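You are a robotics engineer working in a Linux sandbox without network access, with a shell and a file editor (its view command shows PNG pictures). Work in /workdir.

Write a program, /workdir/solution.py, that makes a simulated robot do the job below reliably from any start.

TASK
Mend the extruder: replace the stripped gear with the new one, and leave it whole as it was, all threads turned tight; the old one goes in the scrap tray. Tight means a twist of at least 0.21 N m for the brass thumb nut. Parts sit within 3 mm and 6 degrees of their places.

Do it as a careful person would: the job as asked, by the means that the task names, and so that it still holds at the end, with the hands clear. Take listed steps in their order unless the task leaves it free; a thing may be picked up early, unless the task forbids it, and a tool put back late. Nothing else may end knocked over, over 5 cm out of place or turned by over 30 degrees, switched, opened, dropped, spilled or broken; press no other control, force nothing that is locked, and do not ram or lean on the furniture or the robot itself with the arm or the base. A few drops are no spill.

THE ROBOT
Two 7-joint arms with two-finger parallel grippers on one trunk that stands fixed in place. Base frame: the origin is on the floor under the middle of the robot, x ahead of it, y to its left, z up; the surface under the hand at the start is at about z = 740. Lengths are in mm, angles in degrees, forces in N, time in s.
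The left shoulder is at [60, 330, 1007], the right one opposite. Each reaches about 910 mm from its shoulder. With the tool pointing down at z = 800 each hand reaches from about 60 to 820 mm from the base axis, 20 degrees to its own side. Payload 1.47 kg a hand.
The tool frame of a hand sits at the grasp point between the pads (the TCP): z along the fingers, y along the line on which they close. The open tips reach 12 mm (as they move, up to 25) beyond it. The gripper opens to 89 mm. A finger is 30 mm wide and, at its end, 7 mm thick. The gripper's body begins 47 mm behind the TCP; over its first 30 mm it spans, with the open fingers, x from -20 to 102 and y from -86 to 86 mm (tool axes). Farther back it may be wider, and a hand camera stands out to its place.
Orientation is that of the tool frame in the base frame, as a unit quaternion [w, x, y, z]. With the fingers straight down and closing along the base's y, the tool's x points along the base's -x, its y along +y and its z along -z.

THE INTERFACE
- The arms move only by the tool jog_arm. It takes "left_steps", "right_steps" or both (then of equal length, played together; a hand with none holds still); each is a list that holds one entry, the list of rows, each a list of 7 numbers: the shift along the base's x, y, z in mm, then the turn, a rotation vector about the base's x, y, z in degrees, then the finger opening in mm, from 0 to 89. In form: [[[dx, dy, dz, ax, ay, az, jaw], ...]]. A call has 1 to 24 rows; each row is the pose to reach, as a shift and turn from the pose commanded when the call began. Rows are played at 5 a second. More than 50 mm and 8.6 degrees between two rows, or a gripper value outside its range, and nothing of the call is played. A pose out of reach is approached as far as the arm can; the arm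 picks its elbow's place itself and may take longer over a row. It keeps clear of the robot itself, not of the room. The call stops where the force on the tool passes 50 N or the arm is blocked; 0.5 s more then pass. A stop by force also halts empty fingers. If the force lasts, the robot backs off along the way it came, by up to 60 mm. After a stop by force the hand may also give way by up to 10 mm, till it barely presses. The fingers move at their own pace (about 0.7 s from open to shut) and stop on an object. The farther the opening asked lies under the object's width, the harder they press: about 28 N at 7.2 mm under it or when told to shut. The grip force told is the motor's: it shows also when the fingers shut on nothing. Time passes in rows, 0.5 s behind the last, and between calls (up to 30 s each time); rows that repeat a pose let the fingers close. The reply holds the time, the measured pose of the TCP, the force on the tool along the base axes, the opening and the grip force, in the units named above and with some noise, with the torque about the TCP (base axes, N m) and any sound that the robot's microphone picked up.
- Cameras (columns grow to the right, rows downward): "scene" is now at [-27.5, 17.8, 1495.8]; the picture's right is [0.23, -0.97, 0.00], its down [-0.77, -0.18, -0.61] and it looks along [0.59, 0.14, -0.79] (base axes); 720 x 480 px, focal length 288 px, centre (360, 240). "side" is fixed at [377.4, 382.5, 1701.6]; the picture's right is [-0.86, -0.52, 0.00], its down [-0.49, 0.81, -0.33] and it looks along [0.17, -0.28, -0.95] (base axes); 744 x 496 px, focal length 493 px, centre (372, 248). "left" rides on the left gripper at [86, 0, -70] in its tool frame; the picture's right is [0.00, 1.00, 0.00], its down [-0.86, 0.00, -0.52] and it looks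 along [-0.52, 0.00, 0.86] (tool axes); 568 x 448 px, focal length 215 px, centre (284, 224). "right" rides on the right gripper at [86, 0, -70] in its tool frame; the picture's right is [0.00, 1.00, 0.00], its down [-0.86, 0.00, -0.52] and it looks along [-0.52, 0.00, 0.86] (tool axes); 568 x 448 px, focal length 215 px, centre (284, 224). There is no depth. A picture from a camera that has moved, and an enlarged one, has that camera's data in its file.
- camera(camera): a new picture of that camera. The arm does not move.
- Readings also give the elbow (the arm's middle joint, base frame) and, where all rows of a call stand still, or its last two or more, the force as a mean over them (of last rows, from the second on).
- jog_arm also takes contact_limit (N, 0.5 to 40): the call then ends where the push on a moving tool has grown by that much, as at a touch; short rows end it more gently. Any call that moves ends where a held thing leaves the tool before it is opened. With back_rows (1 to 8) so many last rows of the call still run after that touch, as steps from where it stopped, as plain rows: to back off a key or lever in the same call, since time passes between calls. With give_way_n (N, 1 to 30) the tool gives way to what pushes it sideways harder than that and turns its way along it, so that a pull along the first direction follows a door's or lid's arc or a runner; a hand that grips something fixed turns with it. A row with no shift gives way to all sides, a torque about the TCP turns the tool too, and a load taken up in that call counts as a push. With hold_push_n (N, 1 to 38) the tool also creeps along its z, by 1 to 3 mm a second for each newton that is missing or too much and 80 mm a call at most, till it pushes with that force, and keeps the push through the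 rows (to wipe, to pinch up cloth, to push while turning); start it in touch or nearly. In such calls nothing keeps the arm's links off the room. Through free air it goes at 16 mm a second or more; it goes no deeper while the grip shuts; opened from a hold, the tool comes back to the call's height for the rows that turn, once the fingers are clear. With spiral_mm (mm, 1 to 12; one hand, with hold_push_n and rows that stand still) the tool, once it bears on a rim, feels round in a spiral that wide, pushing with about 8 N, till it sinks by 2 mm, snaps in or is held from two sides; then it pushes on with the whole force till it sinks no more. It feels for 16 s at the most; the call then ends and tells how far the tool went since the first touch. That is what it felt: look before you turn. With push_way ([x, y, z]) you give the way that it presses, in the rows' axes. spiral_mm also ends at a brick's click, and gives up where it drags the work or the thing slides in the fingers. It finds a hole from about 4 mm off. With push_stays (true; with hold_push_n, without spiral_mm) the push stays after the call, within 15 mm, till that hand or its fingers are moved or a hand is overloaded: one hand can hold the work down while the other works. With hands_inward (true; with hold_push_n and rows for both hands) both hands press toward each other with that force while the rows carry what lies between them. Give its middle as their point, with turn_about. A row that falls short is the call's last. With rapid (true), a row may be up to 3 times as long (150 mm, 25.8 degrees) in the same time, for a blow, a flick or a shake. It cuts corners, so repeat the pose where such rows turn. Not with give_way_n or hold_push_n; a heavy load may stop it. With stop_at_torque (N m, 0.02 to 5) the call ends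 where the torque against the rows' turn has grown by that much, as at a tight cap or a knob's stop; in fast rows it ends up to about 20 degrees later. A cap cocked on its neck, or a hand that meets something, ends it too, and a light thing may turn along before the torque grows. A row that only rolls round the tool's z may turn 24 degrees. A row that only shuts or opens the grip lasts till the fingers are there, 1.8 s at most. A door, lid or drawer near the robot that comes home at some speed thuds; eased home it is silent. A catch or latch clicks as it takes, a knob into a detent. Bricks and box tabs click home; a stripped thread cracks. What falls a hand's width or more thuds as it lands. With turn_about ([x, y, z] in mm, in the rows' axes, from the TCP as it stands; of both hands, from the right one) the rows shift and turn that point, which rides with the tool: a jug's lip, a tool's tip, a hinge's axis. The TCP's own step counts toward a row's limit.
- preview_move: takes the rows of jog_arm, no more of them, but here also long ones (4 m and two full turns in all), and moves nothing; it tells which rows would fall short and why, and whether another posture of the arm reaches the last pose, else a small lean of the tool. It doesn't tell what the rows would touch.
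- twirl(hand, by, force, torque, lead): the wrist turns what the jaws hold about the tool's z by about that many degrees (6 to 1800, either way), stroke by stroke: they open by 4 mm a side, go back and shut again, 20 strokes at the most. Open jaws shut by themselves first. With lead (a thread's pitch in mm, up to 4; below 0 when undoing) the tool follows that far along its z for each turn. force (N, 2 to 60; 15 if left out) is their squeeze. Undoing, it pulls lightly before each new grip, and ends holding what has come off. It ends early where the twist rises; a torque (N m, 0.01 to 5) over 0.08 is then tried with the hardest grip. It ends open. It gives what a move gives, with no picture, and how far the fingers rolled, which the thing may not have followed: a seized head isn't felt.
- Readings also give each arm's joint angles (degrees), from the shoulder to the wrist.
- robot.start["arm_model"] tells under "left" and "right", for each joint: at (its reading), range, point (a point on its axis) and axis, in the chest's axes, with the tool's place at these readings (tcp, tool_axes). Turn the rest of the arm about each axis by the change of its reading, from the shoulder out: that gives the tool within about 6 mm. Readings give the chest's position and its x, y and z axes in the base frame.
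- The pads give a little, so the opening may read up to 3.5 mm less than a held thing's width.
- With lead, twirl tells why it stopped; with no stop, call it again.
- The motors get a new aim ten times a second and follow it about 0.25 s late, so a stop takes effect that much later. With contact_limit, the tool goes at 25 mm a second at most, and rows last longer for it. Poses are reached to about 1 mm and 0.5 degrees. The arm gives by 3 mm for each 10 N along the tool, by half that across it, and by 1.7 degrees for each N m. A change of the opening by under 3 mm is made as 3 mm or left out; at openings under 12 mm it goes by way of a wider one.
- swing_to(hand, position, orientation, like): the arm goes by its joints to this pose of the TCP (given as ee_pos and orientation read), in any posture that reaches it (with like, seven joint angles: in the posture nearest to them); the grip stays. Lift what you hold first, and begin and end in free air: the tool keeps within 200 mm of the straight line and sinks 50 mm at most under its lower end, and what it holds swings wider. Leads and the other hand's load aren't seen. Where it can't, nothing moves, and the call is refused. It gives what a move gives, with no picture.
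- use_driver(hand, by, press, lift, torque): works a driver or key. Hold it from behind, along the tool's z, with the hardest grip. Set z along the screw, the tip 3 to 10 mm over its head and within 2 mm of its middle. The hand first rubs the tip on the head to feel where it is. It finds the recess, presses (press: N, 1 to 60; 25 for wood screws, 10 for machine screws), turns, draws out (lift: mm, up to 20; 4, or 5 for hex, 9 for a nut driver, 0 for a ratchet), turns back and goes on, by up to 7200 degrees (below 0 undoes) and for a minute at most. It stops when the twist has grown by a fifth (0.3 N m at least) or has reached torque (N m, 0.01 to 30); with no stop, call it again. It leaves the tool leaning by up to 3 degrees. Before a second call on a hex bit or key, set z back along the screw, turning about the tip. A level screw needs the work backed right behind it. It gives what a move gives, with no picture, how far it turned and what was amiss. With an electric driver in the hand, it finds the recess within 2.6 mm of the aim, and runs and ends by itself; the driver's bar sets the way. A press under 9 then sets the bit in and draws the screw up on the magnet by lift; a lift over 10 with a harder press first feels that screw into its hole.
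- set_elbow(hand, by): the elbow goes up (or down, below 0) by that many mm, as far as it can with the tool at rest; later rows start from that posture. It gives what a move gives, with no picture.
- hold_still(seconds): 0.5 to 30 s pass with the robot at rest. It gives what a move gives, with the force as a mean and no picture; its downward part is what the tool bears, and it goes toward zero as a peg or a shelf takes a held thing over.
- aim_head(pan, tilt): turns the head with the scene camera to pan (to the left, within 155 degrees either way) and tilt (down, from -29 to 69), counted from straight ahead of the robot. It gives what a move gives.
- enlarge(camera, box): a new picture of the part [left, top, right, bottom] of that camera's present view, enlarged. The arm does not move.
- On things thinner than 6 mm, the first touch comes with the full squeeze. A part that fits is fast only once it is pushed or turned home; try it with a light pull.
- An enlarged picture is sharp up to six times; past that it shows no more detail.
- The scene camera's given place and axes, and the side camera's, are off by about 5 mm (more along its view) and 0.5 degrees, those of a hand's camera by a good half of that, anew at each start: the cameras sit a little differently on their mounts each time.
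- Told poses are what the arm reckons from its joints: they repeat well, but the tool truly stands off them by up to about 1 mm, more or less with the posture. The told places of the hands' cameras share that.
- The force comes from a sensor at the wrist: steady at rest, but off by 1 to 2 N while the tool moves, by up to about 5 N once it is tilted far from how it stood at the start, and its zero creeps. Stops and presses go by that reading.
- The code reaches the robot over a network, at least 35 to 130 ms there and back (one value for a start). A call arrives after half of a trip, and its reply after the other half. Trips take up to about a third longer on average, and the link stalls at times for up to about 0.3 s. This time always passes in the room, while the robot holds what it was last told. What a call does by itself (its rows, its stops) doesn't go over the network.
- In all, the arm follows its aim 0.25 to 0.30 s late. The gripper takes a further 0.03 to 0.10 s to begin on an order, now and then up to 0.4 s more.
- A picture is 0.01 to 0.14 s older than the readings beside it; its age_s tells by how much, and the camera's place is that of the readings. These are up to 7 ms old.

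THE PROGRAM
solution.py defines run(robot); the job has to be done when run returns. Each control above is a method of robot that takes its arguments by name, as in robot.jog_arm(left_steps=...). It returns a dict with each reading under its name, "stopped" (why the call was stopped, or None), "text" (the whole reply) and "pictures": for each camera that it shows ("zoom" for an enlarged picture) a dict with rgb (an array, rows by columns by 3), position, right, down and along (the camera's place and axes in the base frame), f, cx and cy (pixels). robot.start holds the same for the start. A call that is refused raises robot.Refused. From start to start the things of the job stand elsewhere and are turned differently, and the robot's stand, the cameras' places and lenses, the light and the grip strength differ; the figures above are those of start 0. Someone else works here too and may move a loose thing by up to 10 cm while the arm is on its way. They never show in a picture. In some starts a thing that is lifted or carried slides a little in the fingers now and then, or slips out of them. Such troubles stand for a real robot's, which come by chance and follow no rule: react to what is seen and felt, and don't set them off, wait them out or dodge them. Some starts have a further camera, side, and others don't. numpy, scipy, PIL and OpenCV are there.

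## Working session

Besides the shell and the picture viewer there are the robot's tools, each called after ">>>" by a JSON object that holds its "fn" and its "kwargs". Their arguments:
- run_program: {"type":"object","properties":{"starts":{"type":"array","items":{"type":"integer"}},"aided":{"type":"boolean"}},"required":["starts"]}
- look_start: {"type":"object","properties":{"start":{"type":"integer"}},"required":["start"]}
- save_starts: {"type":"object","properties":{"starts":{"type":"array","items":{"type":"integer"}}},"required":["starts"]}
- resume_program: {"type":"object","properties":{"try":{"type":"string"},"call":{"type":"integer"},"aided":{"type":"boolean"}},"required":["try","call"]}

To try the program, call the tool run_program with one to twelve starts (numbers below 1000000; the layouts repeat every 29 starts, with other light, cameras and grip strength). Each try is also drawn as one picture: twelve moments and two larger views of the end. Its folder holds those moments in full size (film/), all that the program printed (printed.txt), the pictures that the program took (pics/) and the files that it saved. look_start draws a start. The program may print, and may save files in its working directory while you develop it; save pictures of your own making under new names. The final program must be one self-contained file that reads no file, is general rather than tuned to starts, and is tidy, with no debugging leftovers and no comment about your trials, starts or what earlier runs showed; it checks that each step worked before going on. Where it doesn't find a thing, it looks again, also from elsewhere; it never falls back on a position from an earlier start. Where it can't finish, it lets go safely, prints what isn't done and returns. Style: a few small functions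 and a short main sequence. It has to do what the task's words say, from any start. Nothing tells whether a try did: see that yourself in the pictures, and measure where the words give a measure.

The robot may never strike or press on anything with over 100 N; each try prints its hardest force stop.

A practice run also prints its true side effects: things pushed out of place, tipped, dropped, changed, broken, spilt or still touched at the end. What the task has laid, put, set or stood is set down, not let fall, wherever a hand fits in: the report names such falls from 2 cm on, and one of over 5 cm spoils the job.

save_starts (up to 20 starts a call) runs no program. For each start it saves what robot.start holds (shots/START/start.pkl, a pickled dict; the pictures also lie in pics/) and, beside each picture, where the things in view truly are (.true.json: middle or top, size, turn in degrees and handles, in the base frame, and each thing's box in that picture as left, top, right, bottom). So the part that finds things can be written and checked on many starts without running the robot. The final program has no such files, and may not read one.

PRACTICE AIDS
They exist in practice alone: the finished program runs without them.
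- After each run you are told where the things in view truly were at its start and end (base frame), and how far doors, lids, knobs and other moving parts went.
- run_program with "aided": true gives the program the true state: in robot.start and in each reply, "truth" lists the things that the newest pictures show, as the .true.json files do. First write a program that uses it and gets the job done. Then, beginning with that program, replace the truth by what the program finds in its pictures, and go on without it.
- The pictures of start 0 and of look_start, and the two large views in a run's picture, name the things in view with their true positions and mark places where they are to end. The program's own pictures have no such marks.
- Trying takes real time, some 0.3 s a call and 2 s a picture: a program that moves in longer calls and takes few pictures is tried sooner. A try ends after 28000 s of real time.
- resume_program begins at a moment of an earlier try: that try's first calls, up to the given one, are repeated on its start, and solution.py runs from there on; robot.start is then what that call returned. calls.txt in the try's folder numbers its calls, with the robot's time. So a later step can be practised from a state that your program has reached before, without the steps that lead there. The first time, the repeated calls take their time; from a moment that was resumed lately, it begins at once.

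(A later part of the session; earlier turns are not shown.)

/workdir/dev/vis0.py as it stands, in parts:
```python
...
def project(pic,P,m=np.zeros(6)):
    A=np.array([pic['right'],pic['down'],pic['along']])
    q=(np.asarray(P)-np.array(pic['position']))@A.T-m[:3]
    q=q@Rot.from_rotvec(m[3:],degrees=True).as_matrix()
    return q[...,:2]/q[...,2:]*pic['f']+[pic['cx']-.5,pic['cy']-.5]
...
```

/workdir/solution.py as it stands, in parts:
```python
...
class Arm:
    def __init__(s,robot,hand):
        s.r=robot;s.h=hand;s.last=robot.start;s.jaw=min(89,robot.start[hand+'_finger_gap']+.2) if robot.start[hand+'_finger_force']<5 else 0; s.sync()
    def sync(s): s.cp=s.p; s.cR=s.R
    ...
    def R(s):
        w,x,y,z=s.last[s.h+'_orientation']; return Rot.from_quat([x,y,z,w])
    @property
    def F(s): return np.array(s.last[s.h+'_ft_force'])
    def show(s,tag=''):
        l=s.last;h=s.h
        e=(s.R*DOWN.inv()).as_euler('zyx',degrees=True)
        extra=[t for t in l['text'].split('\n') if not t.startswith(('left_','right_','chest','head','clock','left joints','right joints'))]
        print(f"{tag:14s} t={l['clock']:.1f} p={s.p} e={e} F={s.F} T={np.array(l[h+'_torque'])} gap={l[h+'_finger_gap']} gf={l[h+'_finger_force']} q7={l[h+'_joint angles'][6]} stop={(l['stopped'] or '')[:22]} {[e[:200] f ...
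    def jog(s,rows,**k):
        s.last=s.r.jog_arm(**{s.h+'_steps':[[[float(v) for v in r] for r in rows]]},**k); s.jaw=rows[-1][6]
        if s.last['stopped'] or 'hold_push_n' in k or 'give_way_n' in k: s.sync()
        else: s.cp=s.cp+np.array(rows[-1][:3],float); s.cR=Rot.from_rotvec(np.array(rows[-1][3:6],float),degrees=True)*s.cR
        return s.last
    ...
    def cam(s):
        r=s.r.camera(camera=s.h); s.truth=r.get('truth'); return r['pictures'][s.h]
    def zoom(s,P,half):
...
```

View /workdir/mine/z1.png

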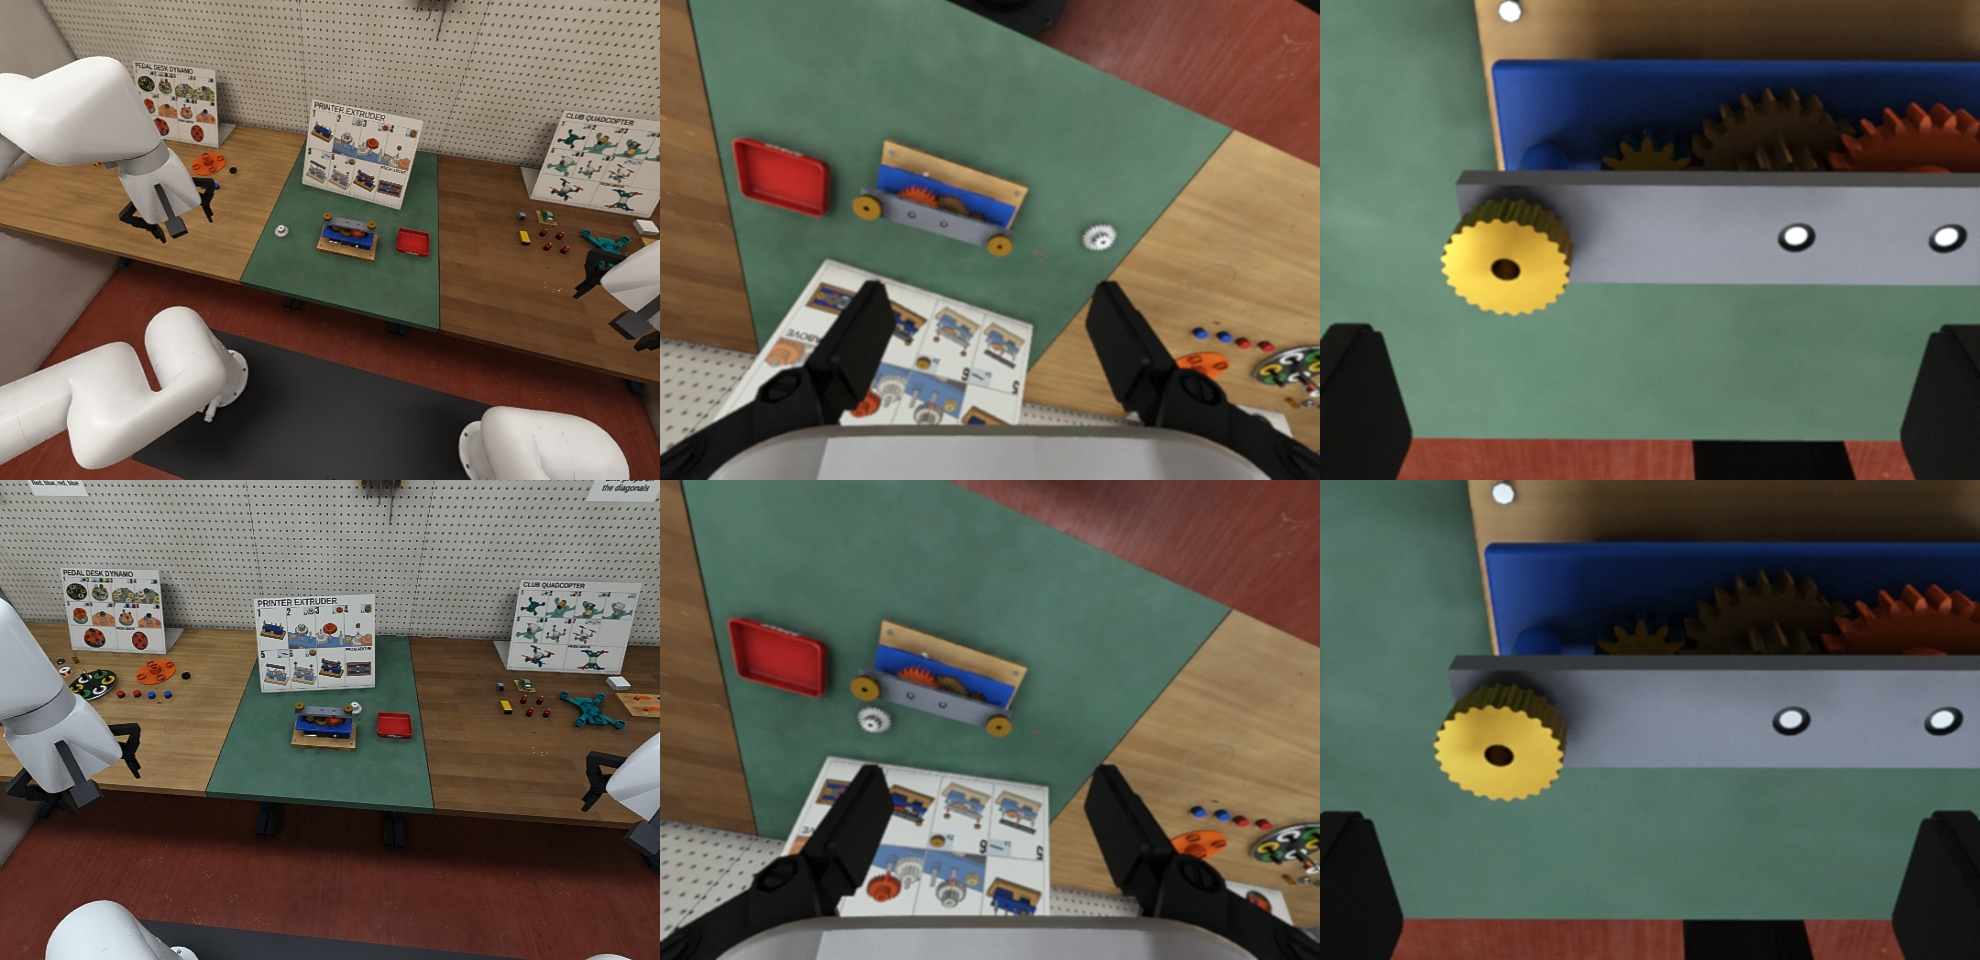

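```bash
cd /workdir && cat > dev/p1_vision.py <<'E'
"""Mend the extruder: take it apart, scrap the stripped gear, fit the new one and build it up again.

Lengths are in mm and angles in degrees. A pose is a 4 x 4 matrix in the base frame. A part's own frame
has its origin in the middle of its underside and z along its bore. The extruder's frame lies on the table
under the middle of the bridge, with y towards the motor. A hand's frame is the tool frame turned over, so
that z points up from the fingers and the camera sits on its -x side.
"""
from copy import copy
from dataclasses import dataclass, field

import cv2
import numpy as np
from scipy.optimize import least_squares
from scipy.spatial.transform import Rotation


class Trouble(Exception):
    """A step did not work out."""


# ---------------------------------------------------------------- poses

def frame(place=(0, 0, 0), yaw=0.0, lean=(0, 0, 0)):
    """The pose at a place, turned about z by yaw and then leaned by a rotation vector."""
    pose = np.eye(4)
    turn = Rotation.from_rotvec(lean, degrees=True) * Rotation.from_euler("z", yaw, degrees=True)
    pose[:3, :3], pose[:3, 3] = turn.as_matrix(), place
    return pose


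def nudge(six):
    """The pose for a shift and a rotation vector."""
    return frame(six[:3], 0, six[3:])


def raised(pose, by):
    return frame((0, 0, by)) @ pose


def apply(pose, points):
    return np.asarray(points, float) @ pose[:3, :3].T + pose[:3, 3]


def yaw_of(pose):
    return np.degrees(np.arctan2(pose[1, 0] - pose[0, 1], pose[0, 0] + pose[1, 1]))


def tilt_of(pose):
    return np.degrees(np.arccos(min(1.0, pose[2, 2])))


def step_between(start, end):
    """The shift and the rotation vector, in the base's axes, that lead from one pose to another."""
    turn = Rotation.from_matrix(end[:3, :3] @ start[:3, :3].T).as_rotvec(degrees=True)
    return np.r_[end[:3, 3] - start[:3, 3], turn]


def stepped(pose, six):
    return frame(pose[:3, 3] + six[:3], 0, six[3:]) @ frame(-pose[:3, 3]) @ pose


def wrap(angle, period=360.0):
    return (angle + period / 2) % period - period / 2


def apart(a, b):
    """The distance between two poses, seen from above."""
    return np.linalg.norm(a[:2, 3] - b[:2, 3])


# ---------------------------------------------------------------- outlines: rows of an edge point and its direction

def polygon(corners, z, step=3.0):
    rows = []
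    for a, b in zip(corners, np.roll(corners, -1, axis=0)):
        length = np.linalg.norm(b - a)
        count = max(1, round(length / step))
        rows += [[*(a + (b - a) * (i + 0.5) / count), z, *((b - a) / length), 0] for i in range(count)]
    return np.array(rows)


def ring(radius, z, y=0.0, count=32):
    a = np.arange(count) * 2 * np.pi / count
    return np.c_[radius * np.cos(a), y + radius * np.sin(a), 0 * a + z, -np.sin(a), np.cos(a), 0 * a]


def box(half_x, half_y, z):
    return polygon(np.array([[1, 1], [-1, 1], [-1, -1], [1, -1]]) * [half_x, half_y], z)


def teeth(count, flank, z, phase=0.0):
    """A toothed rim; flank lists distance from the axis and half width, from a tooth's root to its tip."""
    tooth = np.array([complex(r, -w) for r, w in flank] + [complex(r, w) for r, w in flank[::-1]])
    corners = np.outer(np.exp(2j * np.pi * (np.arange(count) + phase) / count), tooth).ravel()
    return polygon(np.c_[corners.real, corners.imag], z)


# ---------------------------------------------------------------- pictures

class View:
    """A picture, its camera's told pose and the error of the camera's mount."""

    def __init__(self, picture, mount=np.eye(4)):
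        self.rgb = cv2.GaussianBlur(np.asarray(picture["rgb"], np.float32), (0, 0), 0.8)
        self.size = np.array(self.rgb.shape[1::-1])
        self.f, self.centre = picture["f"], np.array([picture["cx"], picture["cy"]]) - 0.5
        self.told, self.mount = np.eye(4), mount
        self.told[:3] = np.array([picture[key] for key in ("right", "down", "along", "position")]).T

    def project(self, points):
        seen = apply(np.linalg.inv(self.told @ self.mount), points)
        return seen[..., :2] / np.maximum(seen[..., 2:], 1.0) * self.f + self.centre

    def pixel_size(self, points):
        return np.linalg.norm(points - self.told[:3, 3], axis=-1) / self.f

    def sample(self, pixels):
        return cv2.remap(self.rgb, pixels.astype(np.float32), None, cv2.INTER_LINEAR)

    def flat(self, plane, half, cell):
        """The picture as it lies on a plane; rows run along the plane's x and columns along its y."""
        steps = np.arange(-half, half + 1) * cell
        x, y = np.meshgrid(steps, steps, indexing="ij")
        return self.sample(self.project(apply(plane, np.dstack([x, y, 0 * x]))))

    def enlarged(self, robot, camera, pose, half):
        """A new, enlarged picture of the level circle of that radius round a pose."""
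        pixels = np.clip(self.project(pose[:3, 3] + ring(half, 0)[:, :3]), 0, self.size)
        span = self.size * np.clip((np.ptp(pixels, axis=0) / self.size).max(), 1 / 6, 1)
        corner = np.clip((pixels.min(axis=0) + pixels.max(axis=0) - span) / 2, 0, self.size - span)
        reply = robot.enlarge(camera=camera, box=[int(value) for value in (*corner, *(corner + span))])
        return View(reply["pictures"]["zoom"], self.mount)


def edge_field(image):
    """Edge directions as complex numbers of twice the angle, near 1 in size on any clear edge."""
    image = cv2.GaussianBlur(np.log(image + 12), (0, 0), 1.0)
    slope = (cv2.Sobel(image, -1, 0, 1) + 1j * cv2.Sobel(image, -1, 1, 0)) / 8
    doubled = (slope ** 2).sum(axis=2)
    return (doubled / (np.abs(doubled) + 0.03 ** 2)).astype(np.complex64)


def match(view, outline, guess, reach, swing, taken=()):
    """Slide and turn an outline round a guess, but not onto taken poses; give the best score (0 to 1) and pose."""
    cell = max(0.3, view.pixel_size(guess[:3, 3]))
    spots, normals = (outline[:, 0] + 1j * outline[:, 1]) / cell, -(outline[:, 3] - 1j * outline[:, 4]) ** 2
    span, margin = int(reach / cell), int(np.abs(spots).max()) + 2
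    edges = {z: edge_field(view.flat(guess @ frame((0, 0, z)), span + margin, cell)) for z in set(outline[:, 2])}
    x, y = np.mgrid[-span:span + 1, -span:span + 1] * cell
    places = apply(guess, np.dstack([x, y, 0 * x]))[..., :2]
    barred = sum(np.linalg.norm(places - pose[:2, 3], axis=2) < 12 for pose in taken)
    best = -1.0, guess
    for yaw in np.arange(-swing, swing + 0.01, np.degrees(1.5 / margin)):
        turn, total = np.exp(1j * np.radians(yaw)), 0
        for spot, normal, z in zip(np.rint(spots * turn + margin * (1 + 1j)), normals / turn ** 2, outline[:, 2]):
            i, j = int(spot.real), int(spot.imag)
            total = total + (edges[z][i:i + len(x), j:j + len(x)] * np.complex64(normal)).real
        scores = total / len(outline) - barred
        if scores.max() > best[0]:
            best = scores.max(), guess @ frame((x.flat[scores.argmax()], y.flat[scores.argmax()], 0), yaw)
    return best


def nearest_edges(view, outline, pose, reach):
    """For each outline point: the picture's edge nearest to it, and its normal in mm per pixel (0: none)."""
    points = apply(pose, outline[:, :3])
    pixels, scale = view.project(points), view.pixel_size(points)[:, None]
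    along = view.project(apply(pose, outline[:, :3] + 0.1 * outline[:, 3:])) - pixels
    along /= np.linalg.norm(along, axis=1, keepdims=True)
    across, width = along[:, ::-1] * [1, -1], max(1.5, reach / np.median(scale))
    steps = np.arange(-np.ceil(width) - 1, np.ceil(width) + 1.1, 0.5)
    lines = pixels[:, None] + steps[:, None] * across[:, None]
    colours = sum(view.sample(lines + k * along[:, None]) for k in (-1, 0, 1)) / 3
    slope, steps = np.linalg.norm(colours[:, 2:] - colours[:, :-2], axis=2), steps[2:-2]
    before, here, after = slope[:, :-2], slope[:, 1:-1], slope[:, 2:]
    peaks = here * (here >= before) * (here >= after) / (np.linalg.norm(colours[:, 2:-2], axis=2) + 20)
    best = np.arange(len(pixels)), np.argmax(peaks * np.exp(-(steps / width) ** 2), axis=1)
    offset = steps[best[1]] + 0.25 * (before - after)[best] / np.minimum((before - 2 * here + after)[best], -1e-6)
    inside = np.all((pixels > width + 3) & (pixels < view.size - width - 3), axis=1)
    return pixels + offset[:, None] * across, across * scale * (inside & (peaks[best] > 0.015))[:, None]


def refine(view, outline, pose, slack):
    """Fit the outline to the picture's edges; slack is how far each of the pose's six numbers may be off."""
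    six = np.zeros(6)
    for reach in (1.2, 0.7, 0.4, 0.4):
        edges, normals = nearest_edges(view, outline, pose @ nudge(six), reach)

        def misfit(x):
            gaps = ((view.project(apply(pose @ nudge(x), outline[:, :3])) - edges) * normals).sum(axis=1)
            return np.r_[gaps / np.sqrt(1 + np.abs(gaps) / (0.15 * reach)), 0.1 * x / slack]

        six = least_squares(misfit, six, method="lm", x_scale=1.0).x
    return pose @ nudge(six)
E
cat > dev/p3_arm.py <<'E'


# ---------------------------------------------------------------- arms

class Arm:
    """One arm with its gripper and its camera."""

    def __init__(self, robot, name):
        self.robot, self.name, self.side = robot, name, 1 if name == "left" else -1
        self.shoulder = np.array(robot.start["chest position"]) + [60, 330 * self.side, 0]
        self.read(robot.start)
        self.jaw = min(self.gap, 89.0)
        self.camera = View(robot.start["pictures"][name])
        self.camera_place = np.linalg.inv(self.pose) @ self.camera.told

    def read(self, reply, planned=None):
        """Take over a reply's readings; aim is the best guess of the pose that the next rows start from."""
        self.reply, self.pose = reply, frame(reply[self.name + "_ee_pos"])
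        self.pose[:3, :3] = Rotation.from_quat(np.roll(reply[self.name + "_orientation"], -1)).as_matrix() * [-1, 1, -1]
        self.force, self.torque = np.array(reply[self.name + "_ft_force"]), np.array(reply[self.name + "_torque"])
        self.gap, self.squeeze = reply[self.name + "_finger_gap"], reply[self.name + "_finger_force"]
        self.aim = self.pose if planned is None else stepped(planned, 0.3 * step_between(planned, self.pose))

    def jog(self, poses, **options):
        """Play poses as rows; tell whether the hand got to the last one."""
        rows = [[*step_between(self.aim, pose).tolist(), float(self.jaw)] for pose in poses]
        reply = self.robot.jog_arm(**{self.name + "_steps": [rows]}, **options)
        arrived = not reply["stopped"] and "out of reach" not in reply["text"]
        self.read(reply, poses[-1] if arrived and "hold_push_n" not in options else None)
        return arrived

    def coordinates(self, pose, near):
        """Place, yaw and lean of a pose, with the yaw counted as the wrist's roll is when near that angle."""
        yaw = self.side * near + wrap(yaw_of(pose) - self.side * near)
        return np.r_[pose[:3, 3], yaw, step_between(frame(yaw=yaw), pose)[3:]]

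    def move(self, goal, step=40.0, **options):
        """Go straight to a pose, turning the way that the wrist can; tell whether the hand got there."""
        start = self.coordinates(self.aim, self.reply[self.name + " joint angles".replace(" ", "_", 1)][6] + 160)
        way = self.coordinates(goal, 160) - start
        count = int(max(np.linalg.norm(way[:3]) / step, np.linalg.norm(way[3:]) / 8)) + 1
        path = [start + way * min(1, i / count) for i in range(1, count + 2)]
        path = [frame(point[:3], point[3], point[4:]) for point in path]
        return all(self.jog(path[i:i + 20], **options) for i in range(0, len(path), 20))

    def go(self, goal):
        """Move through free air."""
        if not self.move(goal):
            raise Trouble(f"the {self.name} arm was stopped on its way")

    def grip(self, jaw):
        self.jaw = jaw
        self.jog([self.aim] * 2)

    def rest(self):
        self.go(frame((250, 400 * self.side, 1080), 45 * self.side))

    def reaches(self, pose):
        """Whether the wrist can get to where it has to be for this pose of the hand."""
        wrist = (apply(pose, (0, 0, 247)) - self.shoulder) @ pose[:3, :3]
        return 200 < np.hypot(np.hypot(*wrist[:2]) - 76, wrist[2]) < 641

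    def look(self, pose, half):
        """An enlarged picture of what lies round a pose."""
        self.camera.told = self.pose @ self.camera_place
        return self.camera.enlarged(self.robot, self.name, pose, half)
E
sed -i 's/self.reply\[self.name + " joint angles".replace(" ", "_", 1)\]/self.reply[self.name + "_joint angles"]/' dev/p3_arm.py
cat > dev/e9.py <<'E'
import pickle
def run(robot):
    T=[t for t in robot.start['truth'] if t['name']=='gear bridge'][0]; E=np.array(T['centre'],float); site=frame((*E[:2],740))
    arms=[Arm(robot,h) for h in ('left','right')]; out=[]
    def keep(tag,v,*a):
        v=copy(v); v.rgb=v.rgb.astype(np.float16); out.append((tag,v.__dict__,*a))
    for a in arms: a.rest()
    robot.aim_head(pan=0,tilt=50); r=robot.camera(camera='scene'); v=View(r['pictures']['scene']); keep('scene',v,r['truth'])
    keep('scenezoom',v.enlarged(robot,'scene',frame((600,0,740)),430))
    for a in arms:
        s=a.side; c=E[:2]+[0,s*40]; d=np.linalg.norm(c-a.shoulder[:2]); c=a.shoulder[:2]+(c-a.shoulder[:2])*min(1,650/d)
        a.go(frame((c[0]-60,c[1],1030),s*30)); keep(a.name+' high',a.look(site,330))
        for yaw,pitch,z in ((30,0,915),(90,0,915),(90,25,915),(90,-25,915),(180,0,915),(250,0,915)):
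            a.go(frame((*c,z),s*yaw)@frame(lean=(0,pitch,0)))
            for dy in (73,-73): keep(a.name+' cal',a.look(frame((E[0],E[1]+dy,863)),30),dy,yaw,pitch)
        p=E[:2]+[0,s*73]
        if a.reaches(frame((*p,895))):
            for yaw in (180,90):
                a.jaw=42; a.go(frame((*p,897),s*yaw)); keep(a.name+' above',a.look(frame((*p,863)),25),s*73,a.pose)
                a.go(frame((*p,877.5),s*yaw)); keep(a.name+' open',a.look(frame((*p,863)),25),s*73,a.pose,a.force)
                f0,p0=a.force,a.pose
                a.grip(20); keep(a.name+' shut',a.look(frame((*p,863)),25),s*73,a.pose,a.force); print(a.name,yaw,(a.force-f0).round(1),(a.pose-p0)[:3,3].round(1),a.gap); a.grip(42)
            a.go(frame((*p,897),s*90))
        a.jaw=0; a.go(frame((*c,915),s*90))
        q=E[:2]+[0,s*35]
        if a.reaches(frame((*q,895))):
            a.go(frame((*q,879),s*90)); a.move(frame((*q,868),s*90),step=.5,contact_limit=2); print('touch',a.pose[2,3],a.force); out.append((a.name+' touch',None,a.pose[2,3])); a.go(frame((*q,897),s*90))
        a.jaw=60; a.rest()
    pickle.dump((E,out),open('calib.pkl','wb'))
E
cat dev/p1_vision.py dev/p3_arm.py dev/e9.py > solution.py; df -h /workdir | tail -1
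```

```text
/dev/vda        252G  1.8G   80G   3% /
```

>>> {"fn": "run_program", "kwargs": {"starts": [0,5,11,6,17,2], "aided": true}}

```text
start 0: the program ran to its end; ended at 91 s after 85 calls; force stops 0; side effects: none; picture: runs/014_start0/film.png
truly, at the start (base frame, mm): new gear middle [526.0, 336.0, 753.0], turned -160.0 degrees; large drive gear middle [533.0, 60.0, 828.0], turned -90.0 degrees; gear bridge middle [533.0, 90.0, 844.0], turned -90.0 degrees; brass thumb nut middle [533.0, 163.0, 855.0], turned -90.0 degrees; brass thumb nut middle [533.0, 17.0, 855.0], turned -90.0 degrees; stripped gear middle [533.0, 96.0, 818.0], turned -90.0 degrees; scrap tray top [588.0, -135.0, 744.0], turned -90.0 degrees; scrap tray middle [588.0, -135.0, 751.0], turned -90.0 degrees
truly, at the end (base frame, mm): new gear middle [526.0, 336.0, 753.0], turned -160.0 degrees; large drive gear middle [533.0, 60.0, 828.0], turned -90.0 degrees; gear bridge middle [533.0, 90.0, 844.0], turned -90.0 degrees; brass thumb nut middle [533.0, 163.0, 855.0], turned -90.0 degrees; brass thumb nut middle [533.0, 17.0, 855.0], turned -90.0 degrees; stripped gear middle [533.0, 96.0, 818.0], turned -90.0 degrees; scrap tray top [588.0, -135.0, 744.0], turned -90.0 degrees
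left 180 [ 0.3 -2.6 -0.1] [ 0.  -0.4 -0.2] 28.1
left 90 [ 2.2 -0.2  0.2] [0.3 0.  0.1] 28.1
touch 872.5 [0.  0.2 0. ]
right 180 [-0.2 -0.1 -0.2] [ 0.1 -0.5  0.9] 28.1
right 90 [4.2 1.  0.2] [ 0.6 -0.2 -0.2] 28.1
touch 872.5 [ 0.2 -0.4 -0.3]

start 5: the program ran to its end; ended at 90 s after 82 calls; force stops 0; side effects: none; picture: runs/014_start5/film.png
truly, at the start (base frame, mm): new gear middle [633.0, 104.0, 753.0], turned -78.0 degrees; large drive gear middle [683.0, -91.0, 828.0], turned -90.0 degrees; gear bridge middle [683.0, -60.0, 844.0], turned -90.0 degrees; brass thumb nut middle [683.0, 13.0, 855.0], turned -90.0 degrees; brass thumb nut middle [683.0, -133.0, 855.0], turned -90.0 degrees; stripped gear middle [683.0, -54.0, 818.0], turned -90.0 degrees; scrap tray top [738.0, -285.0, 744.0], turned -90.0 degrees
truly, at the end (base frame, mm): new gear middle [633.0, 104.0, 753.0], turned -78.0 degrees; large drive gear middle [683.0, -91.0, 828.0], turned -90.0 degrees; gear bridge middle [683.0, -60.0, 844.0], turned -90.0 degrees; brass thumb nut middle [683.0, 13.0, 855.0], turned -90.0 degrees; brass thumb nut middle [683.0, -133.0, 855.0], turned -90.0 degrees; stripped gear middle [683.0, -54.0, 818.0], turned -90.0 degrees; scrap tray top [738.0, -285.0, 744.0], turned -90.0 degrees
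left 180 [-0.1  0.4  0.1] [0.1 0.3 0.8] 28.1
left 90 [0.3 0.  0.2] [-0.1  0.1  0.1] 28.1
right 180 [-0.7 -2.6  0.2] [ 0.  -0.6 -0.3] 28.1
right 90 [-1.2 -0.2  1.2] [ 0.5 -0.3  0.7] 28.1
touch 872.1 [-0.4  0.   0.5]

start 11: the program ran to its end; ended at 81 s after 68 calls; force stops 0; side effects: none; picture: runs/014_start11/film.png
truly, at the start (base frame, mm): new gear middle [806.0, -3.0, 753.0], turned 102.0 degrees; large drive gear middle [683.0, 59.0, 828.0], turned -90.0 degrees; gear bridge middle [683.0, 90.0, 844.0], turned -90.0 degrees; brass thumb nut middle [683.0, 163.0, 855.0], turned -90.0 degrees; brass thumb nut middle [683.0, 17.0, 855.0], turned -90.0 degrees; stripped gear middle [683.0, 96.0, 818.0], turned -90.0 degrees; scrap tray top [738.0, -135.0, 744.0], turned -90.0 degrees
truly, at the end (base frame, mm): new gear middle [806.0, -3.0, 753.0], turned 102.0 degrees; large drive gear middle [683.0, 59.0, 828.0], turned -90.0 degrees; gear bridge middle [683.0, 90.0, 844.0], turned -90.0 degrees; brass thumb nut middle [683.0, 163.0, 855.0], turned -90.0 degrees; brass thumb nut middle [683.0, 17.0, 855.0], turned -90.0 degrees; stripped gear middle [683.0, 96.0, 818.0], turned -90.0 degrees; scrap tray top [738.0, -135.0, 744.0], turned -90.0 degrees
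left 180 [-0.5 -0.3  0.7] [ 0.  -0.1  0.1] 27.9
left 90 [-0.6  0.1  0. ] [0.  0.2 0.3] 27.9
touch 872.2 [0.1 0.  0.5]

start 6: the program ran to its end; ended at 93 s after 85 calls; force stops 0; side effects: none; picture: runs/014_start6/film.png
truly, at the start (base frame, mm): new gear middle [415.0, 90.0, 753.0], turned -86.0 degrees; large drive gear middle [483.0, -90.0, 828.0], turned -90.0 degrees; gear bridge middle [483.0, -60.0, 844.0], turned -90.0 degrees; brass thumb nut middle [483.0, 13.0, 855.0], turned -90.0 degrees; brass thumb nut middle [483.0, -133.0, 855.0], turned -90.0 degrees; stripped gear middle [483.0, -54.0, 818.0], turned -90.0 degrees; scrap tray top [454.0, -227.0, 744.0], turned -32.0 degrees; scrap tray middle [454.0, -227.0, 751.0], turned -32.0 degrees
truly, at the end (base frame, mm): new gear middle [415.0, 90.0, 753.0], turned -86.0 degrees; large drive gear middle [483.0, -90.0, 828.0], turned -90.0 degrees; gear bridge middle [483.0, -60.0, 844.0], turned -90.0 degrees; brass thumb nut middle [483.0, 13.0, 855.0], turned -90.0 degrees; brass thumb nut middle [483.0, -133.0, 855.0], turned -90.0 degrees; stripped gear middle [483.0, -54.0, 818.0], turned -90.0 degrees; scrap tray top [454.0, -227.0, 744.0], turned -32.0 degrees; scrap tray middle [454.0, -227.0, 751.0], turned -32.0 degrees
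left 180 [ 0.7 -2.6  0.2] [ 0.  -0.7  0. ] 28.1
left 90 [ 1.1 -0.4  0. ] [0.1 0.  0.2] 28.1
touch 872.3 [0.  0.3 0.3]
right 180 [ 0.1 -0.3  0. ] [0.1 0.  0.1] 28.1
right 90 [-0.4 -0.1  0.2] [0.1 0.1 0.2] 28.1
touch 872.0 [-0.3 -0.2  0.7]

start 17: the program ran to its end; ended at 94 s after 85 calls; force stops 0; side effects: none; picture: runs/014_start17/film.png
truly, at the start (base frame, mm): new gear middle [768.0, 98.0, 753.0], turned -156.0 degrees; large drive gear middle [633.0, -41.0, 828.0], turned -90.0 degrees; gear bridge middle [633.0, -10.0, 844.0], turned -90.0 degrees; brass thumb nut middle [633.0, 63.0, 855.0], turned -90.0 degrees; brass thumb nut middle [633.0, -83.0, 855.0], turned -90.0 degrees; stripped gear middle [633.0, -4.0, 818.0], turned -90.0 degrees; scrap tray top [688.0, -235.0, 744.0], turned -90.0 degrees
truly, at the end (base frame, mm): new gear middle [768.0, 98.0, 753.0], turned -156.0 degrees; large drive gear middle [633.0, -41.0, 828.0], turned -90.0 degrees; gear bridge middle [633.0, -10.0, 844.0], turned -90.0 degrees; brass thumb nut middle [633.0, 63.0, 855.0], turned -90.0 degrees; brass thumb nut middle [633.0, -83.0, 855.0], turned -90.0 degrees; stripped gear middle [633.0, -4.0, 818.0], turned -90.0 degrees; scrap tray top [688.0, -235.0, 744.0], turned -90.0 degrees
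left 180 [-0.3  2.3  0. ] [0.  0.2 0. ] 28.0
left 90 [0.8 0.1 0.1] [ 0.6 -0.1  0.1] 28.0
touch 872.3 [-0.2  0.2  0.4]
right 180 [ 0.4  0.1 -0.1] [0.1 0.7 0.4] 28.0
right 90 [0.8 0.2 0.3] [0.7 0.2 0.1] 28.0
touch 872.6 [0.  0.3 0.1]

start 2: the program ran to its end; ended at 97 s after 85 calls; force stops 0; side effects: none; picture: runs/014_start2/film.png
truly, at the start (base frame, mm): new gear middle [574.0, 180.0, 753.0], turned 58.0 degrees; large drive gear middle [533.0, -91.0, 828.0], turned -90.0 degrees; gear bridge middle [533.0, -60.0, 844.0], turned -90.0 degrees; brass thumb nut middle [533.0, 13.0, 855.0], turned -90.0 degrees; brass thumb nut middle [533.0, -133.0, 855.0], turned -90.0 degrees; stripped gear middle [533.0, -54.0, 818.0], turned -90.0 degrees; scrap tray top [653.0, -20.0, 744.0], turned 54.0 degrees; scrap tray middle [653.0, -20.0, 751.0], turned 54.0 degrees
truly, at the end (base frame, mm): new gear middle [574.0, 180.0, 753.0], turned 58.0 degrees; large drive gear middle [533.0, -91.0, 828.0], turned -90.0 degrees; gear bridge middle [533.0, -60.0, 844.0], turned -90.0 degrees; brass thumb nut middle [533.0, 13.0, 855.0], turned -90.0 degrees; brass thumb nut middle [533.0, -133.0, 855.0], turned -90.0 degrees; stripped gear middle [533.0, -54.0, 818.0], turned -90.0 degrees; scrap tray top [653.0, -20.0, 744.0], turned 54.0 degrees
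left 180 [ 1.2 -3.  -0.2] [-0.4 -0.8  0.1] 28.1
left 90 [-3.   1.   0.6] [-1.1  0.1  0.1] 28.1
touch 872.9 [0.4 0.3 0.3]
right 180 [ 0.1 -0.3 -0.2] [ 1.  -0.1  0.4] 28.1
right 90 [3.1 0.3 0. ] [ 0.8 -0.1  0.3] 28.1
touch 873.1 [-0.2  0.   0.9]
```

```bash
cd /workdir && cat > dev/dv.py <<'E'
import sys,json,pickle,time,glob; sys.path.insert(0,'/workdir/dev')
from p1_vision import *
np.set_printoptions(precision=2,suppress=True,linewidth=200)
def loadpic(f):
    d=json.load(open(f[:-4]+'.json')); d['rgb']=cv2.imread(f)[:,:,::-1].copy(); return d
def mk(d):
    v=View.__new__(View); v.__dict__=dict(d); v.rgb=v.rgb.astype(np.float32); return v
def draw(v,*items,scale=1):
    im=cv2.resize(np.clip(v.rgb,0,255).astype(np.uint8)[:,:,::-1],None,fx=scale,fy=scale)
    for o,p in items:
        for u in (v.project(apply(p,o[:,:3]))+.5)*scale-.5: cv2.circle(im,(int(round(u[0])),int(round(u[1]))),1 if scale>1 else 0,(255,0,255),-1)
    return im
def sheet(name,ims,cols):
    h=max(i.shape[0] for i in ims);w=max(i.shape[1] for i in ims)
    ims=[np.pad(i,((0,h-i.shape[0]),(0,w-i.shape[1]),(0,0))) for i in ims]; ims+=[ims[0]*0]*(-len(ims)%cols)
    cv2.imwrite('/workdir/mine/'+name,np.vstack([np.hstack(ims[i:i+cols]) for i in range(0,len(ims),cols)]))
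E
cat > /tmp/t5.py <<'E'
from dv import *
NUT=np.vstack([teeth(24,[(13.05,1.16),(14.04,.62)],15),ring(3.3,15)])
G=np.vstack([teeth(12,[(9.5,1.33),(11.3,1.55),(12.4,1.17),(13.9,.46)],26),ring(4.3,26),teeth(24,[(21.6,1.38),(23.2,1.58),(24.4,1.3),(26,.47)],10,.5)])
TR=np.vstack([box(55,45,22)])
sides=box(15,86,108); sides=sides[np.abs(sides[:,1])<58]
EX=np.vstack([sides,ring(13.6,123,73),ring(13.6,123,-73),ring(4.5,108,6,12),ring(4.5,108,-30.4,12)])
ims=[]
for s in (0,5,11,6,17,2):
    E,out=pickle.load(open(f'runs/014_start{s}/calib.pkl','rb')); V={o[0]:mk(o[1]) for o in out if o[1] and not 'cal' in o[0]}
    for tag in ('scenezoom','left high','right high'):
        v=V[tag]; t=time.time(); c=frame((600,0,740))
        sc,p=match(v,EX,c,260,180); t1=time.time()-t; s2=match(v,EX,c,260,180,[p])[0]
        g,pg=match(v,G,p,350,15,[p@frame((0,6,0))]); t2=time.time()-t; g2=match(v,G,p,350,15,[pg,p@frame((0,6,0))])[0]
        t=time.time(); r,pr=match(v,TR,p,350,90); t3=time.time()-t; r2=match(v,TR,p,350,90,[pr])[0]
        print(s,tag,round(v.pixel_size(c[:3,3]),2),'ext %.2f/%.2f'%(sc,s2),p[:2,3]-E[:2],round(yaw_of(p),1),'gear %.2f/%.2f'%(g,g2),pg[:2,3],'tray %.2f/%.2f'%(r,r2),pr[:2,3],round(yaw_of(pr)),np.round([t1,t2,t3],1),flush=True)
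        if s in(0,11): ims.append(draw(v,(EX,p),(G,pg),(TR,pr)))
sheet('z1.png',ims,3)
E
PYTHONPATH=dev python /tmp/t5.py
```

```text
Traceback (most recent call last):
  File "/tmp/t5.py", line 1, in <module>
    from dv import *
  File "/workdir/dev/dv.py", line 2, in <module>
    from p1_vision import *
  File "/workdir/dev/p1_vision.py", line 11, in <module>
    import cv2
ModuleNotFoundError: No module named 'cv2'
```

View /workdir/mine/z1.png

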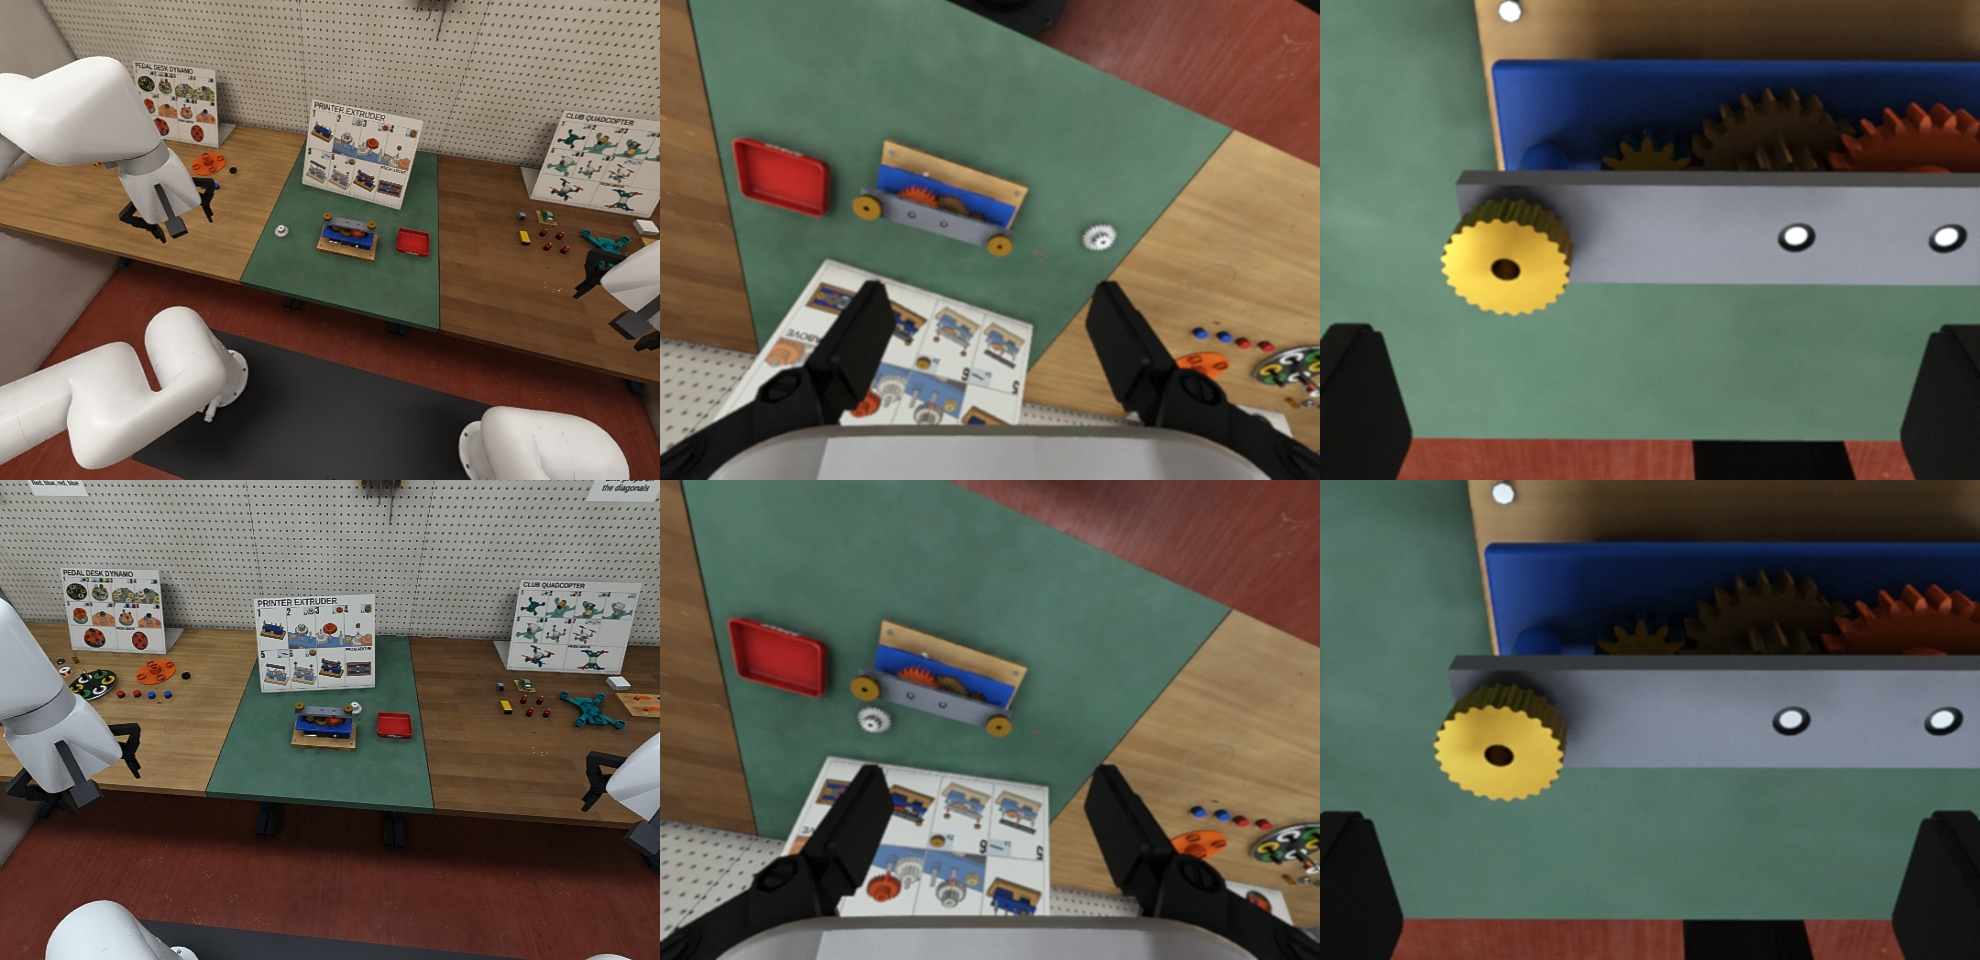

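```bash
cd /workdir && cp dev/dv.py /tmp/dv.py && python /tmp/t5.py
```

```text
0 scenezoom 1.51 ext 0.89/0.57 [-3.91 -2.5 ] 0.6 gear 0.15/0.14 [543.94  54.35] tray 0.86/0.80 [ 583.69 -136.4 ] -89 [4.5 9.7 2.8]
0 left high 1.51 ext 0.93/0.55 [0.71 0.39] 0.6 gear 0.17/0.15 [801.99 -51.04] tray 0.84/0.78 [ 585.67 -134.52] -89 [4.5 9.6 3.4]
0 right high 1.5 ext 0.94/0.55 [-0.65 -4.31] 0.6 gear 0.18/0.15 [796.07 -54.8 ] tray 0.82/0.75 [ 581.18 -133.63] -89 [4.3 9.6 3.6]
5 scenezoom 1.51 ext 0.85/0.52 [-3.14 -1.78] 0.6 gear 0.15/0.15 [ 939.4  -237.05] tray 0.84/0.83 [ 731.61 -285.44] 90 [3.8 7.9 1.9]
5 left high 1.26 ext 0.90/0.52 [ 2.73 -0.51] 0.5 gear 0.16/0.15 [ 953.01 -245.91] tray 0.84/0.71 [ 739.68 -287.43] 89 [ 6.4 13.3  2.9]
5 right high 1.3 ext 0.93/0.55 [-2.13 -2.61] 0.7 gear 0.14/0.13 [ 940.02 -242.36] tray 0.82/0.74 [ 730.13 -281.93] -89 [ 6.  12.1  3. ]
11 scenezoom 1.5 ext 0.85/0.55 [-1.79 -5.78] 0.6 gear 0.15/0.15 [979.84 -17.52] tray 0.88/0.82 [ 737.75 -139.49] 90 [3.9 8.2 2. ]
11 left high 1.32 ext 0.92/0.54 [ 1.41 -1.63] -0.4 gear 0.17/0.17 [979.95 -18.44] tray 0.85/0.75 [ 738.5  -137.66] -89 [ 5.8 12.2  3. ]
11 right high 1.25 ext 0.87/0.51 [-0.21 -0.94] 0.4 gear 0.14/0.13 [691.18  49.74] tray 0.83/0.75 [ 737.17 -138.69] 90 [ 6.8 13.7  2.9]
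6 scenezoom 1.51 ext 0.91/0.57 [-3.64  4.21] 0.6 gear 0.15/0.14 [ 489.67 -101.9 ] tray 0.89/0.85 [ 448.97 -221.39] -32 [3.8 7.8 2.7]
6 left high 1.58 ext 0.95/0.55 [0.27 1.64] -0.4 gear 0.17/0.16 [ 797.26 -302.79] tray 0.88/0.74 [ 450.57 -222.19] -32 [3.3 7.2 3.1]
6 right high 1.57 ext 0.94/0.55 [-2.63  0.19] -0.6 gear 0.17/0.15 [ 794.5  -286.62] tray 0.90/0.68 [ 445.99 -224.49] -32 [3.7 7.9 3.3]
17 scenezoom 1.5 ext 0.83/0.54 [ 0.11 -0.53] 0.6 gear 0.13/0.13 [716.07  -3.48] tray 0.84/0.81 [ 686.28 -231.4 ] -89 [4.1 8.8 2.4]
17 left high 1.34 ext 0.93/0.55 [3.15 0.63] -0.3 gear 0.14/0.13 [ 663.14 -119.81] tray 0.86/0.78 [ 690.11 -235.77] -89 [ 6.  13.   3.2]
17 right high 1.33 ext 0.92/0.55 [ 2.8  -0.61] -0.4 gear 0.14/0.14 [966.98  86.68] tray 0.84/0.75 [ 690.15 -236.33] -89 [ 6.5 13.1  3.2]
2 scenezoom 1.5 ext 0.91/0.57 [-5.17 -0.14] 0.6 gear 0.14/0.14 [ 827.06 -184.93] tray 0.58/0.57 [793.13  23.35] 89 [4.  8.7 2.8]
2 left high 1.48 ext 0.94/0.55 [ 1.7  -2.33] 0.5 gear 0.16/0.15 [ 822.81 -300.83] tray 0.73/0.68 [650.75 -25.76] 56 [4.4 9.5 3.2]
2 right high 1.48 ext 0.95/0.55 [ 3.37 -2.15] 0.5 gear 0.18/0.16 [ 827.62 -303.68] tray 0.75/0.68 [659.42 -25.48] 55 [4.5 9.3 3.2]
```

```bash
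cd /workdir && cat > /tmp/t6.py <<'E'
from dv import *
def tint(c):
    l=np.log(np.asarray(c,float)+10); return np.array([l[0]-l[1],l[2]-l[1],l.mean()])
R={}
for s in range(29):
    d=pickle.load(open(f'shots/{s}/start.pkl','rb'))
    for cam in ('scene','left','right'):
        v=View(d['pictures'][cam]); T=json.load(open(glob.glob(f'shots/{s}/pics/*{cam}.true.json')[0])); T=T['things'] if isinstance(T,dict) else T
        for t in T:
            if 'centre' not in t: continue
            n=t['name']; c=np.array(t['centre'],float); c[2]=t['foot_top_z'][1]
            r={'new gear':8,'scrap tray':20,'brass thumb nut':7,'gear bridge':0}.get(n)
            if r is None: continue
            if n=='scrap tray': c[2]=750
            P=c+(ring(r,0)[:,:3] if r else np.c_[np.zeros(8),np.linspace(15,50,8),np.zeros(8)])
            R.setdefault(n,[]).append(tint(np.median(v.sample(v.project(P)[None])[0],0)))
            if n=='gear bridge':
                P=c+ring(30,0)[:,:3]+[-130,0,0]; P[:,2]=740
                R.setdefault('mat',[]).append(tint(np.median(v.sample(v.project(P)[None])[0],0)))
for n,a in R.items(): print(n,len(a),*np.percentile(a,[3,15,50,85,97],axis=0).T)
ims=[]
for s in (0,5,11,6,17,2):
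    E,out=pickle.load(open(f'runs/014_start{s}/calib.pkl','rb')); V={o[0]:mk(o[1]) for o in out if o[1] and not 'cal' in o[0]}
    ims.append(V['scenezoom'].flat(frame((*E[:2],740)),200,2)[::-1,::-1,::-1].astype(np.uint8))
    ims.append(V['left high'].flat(frame((*E[:2],740)),200,2)[::-1,::-1,::-1].astype(np.uint8))
sheet('z1.png',ims,4)
E
python /tmp/t6.py
```

```text
new gear 87 [-0.12 -0.07 -0.02  0.    0.02] [-0.08 -0.06 -0.02  0.    0.03] [4.5  4.95 5.25 5.39 5.45]
gear bridge 87 [-0.12 -0.08 -0.03  0.    0.05] [-0.06 -0.01  0.05  0.09  0.12] [3.42 4.58 4.82 5.03 5.09]
mat 87 [-0.35 -0.32 -0.26 -0.23 -0.19] [-0.25 -0.22 -0.16 -0.13 -0.11] [4.26 4.39 4.56 4.68 4.78]
brass thumb nut 174 [-0.04  0.13  0.24  0.28  0.3 ] [-1.   -0.94 -0.86 -0.62 -0.03] [3.37 4.24 4.48 4.65 4.74]
scrap tray 51 [1.22 1.28 1.33 1.4  1.43] [-0.15 -0.11 -0.07 -0.03  0.01] [3.97 4.11 4.28 4.38 4.48]
```

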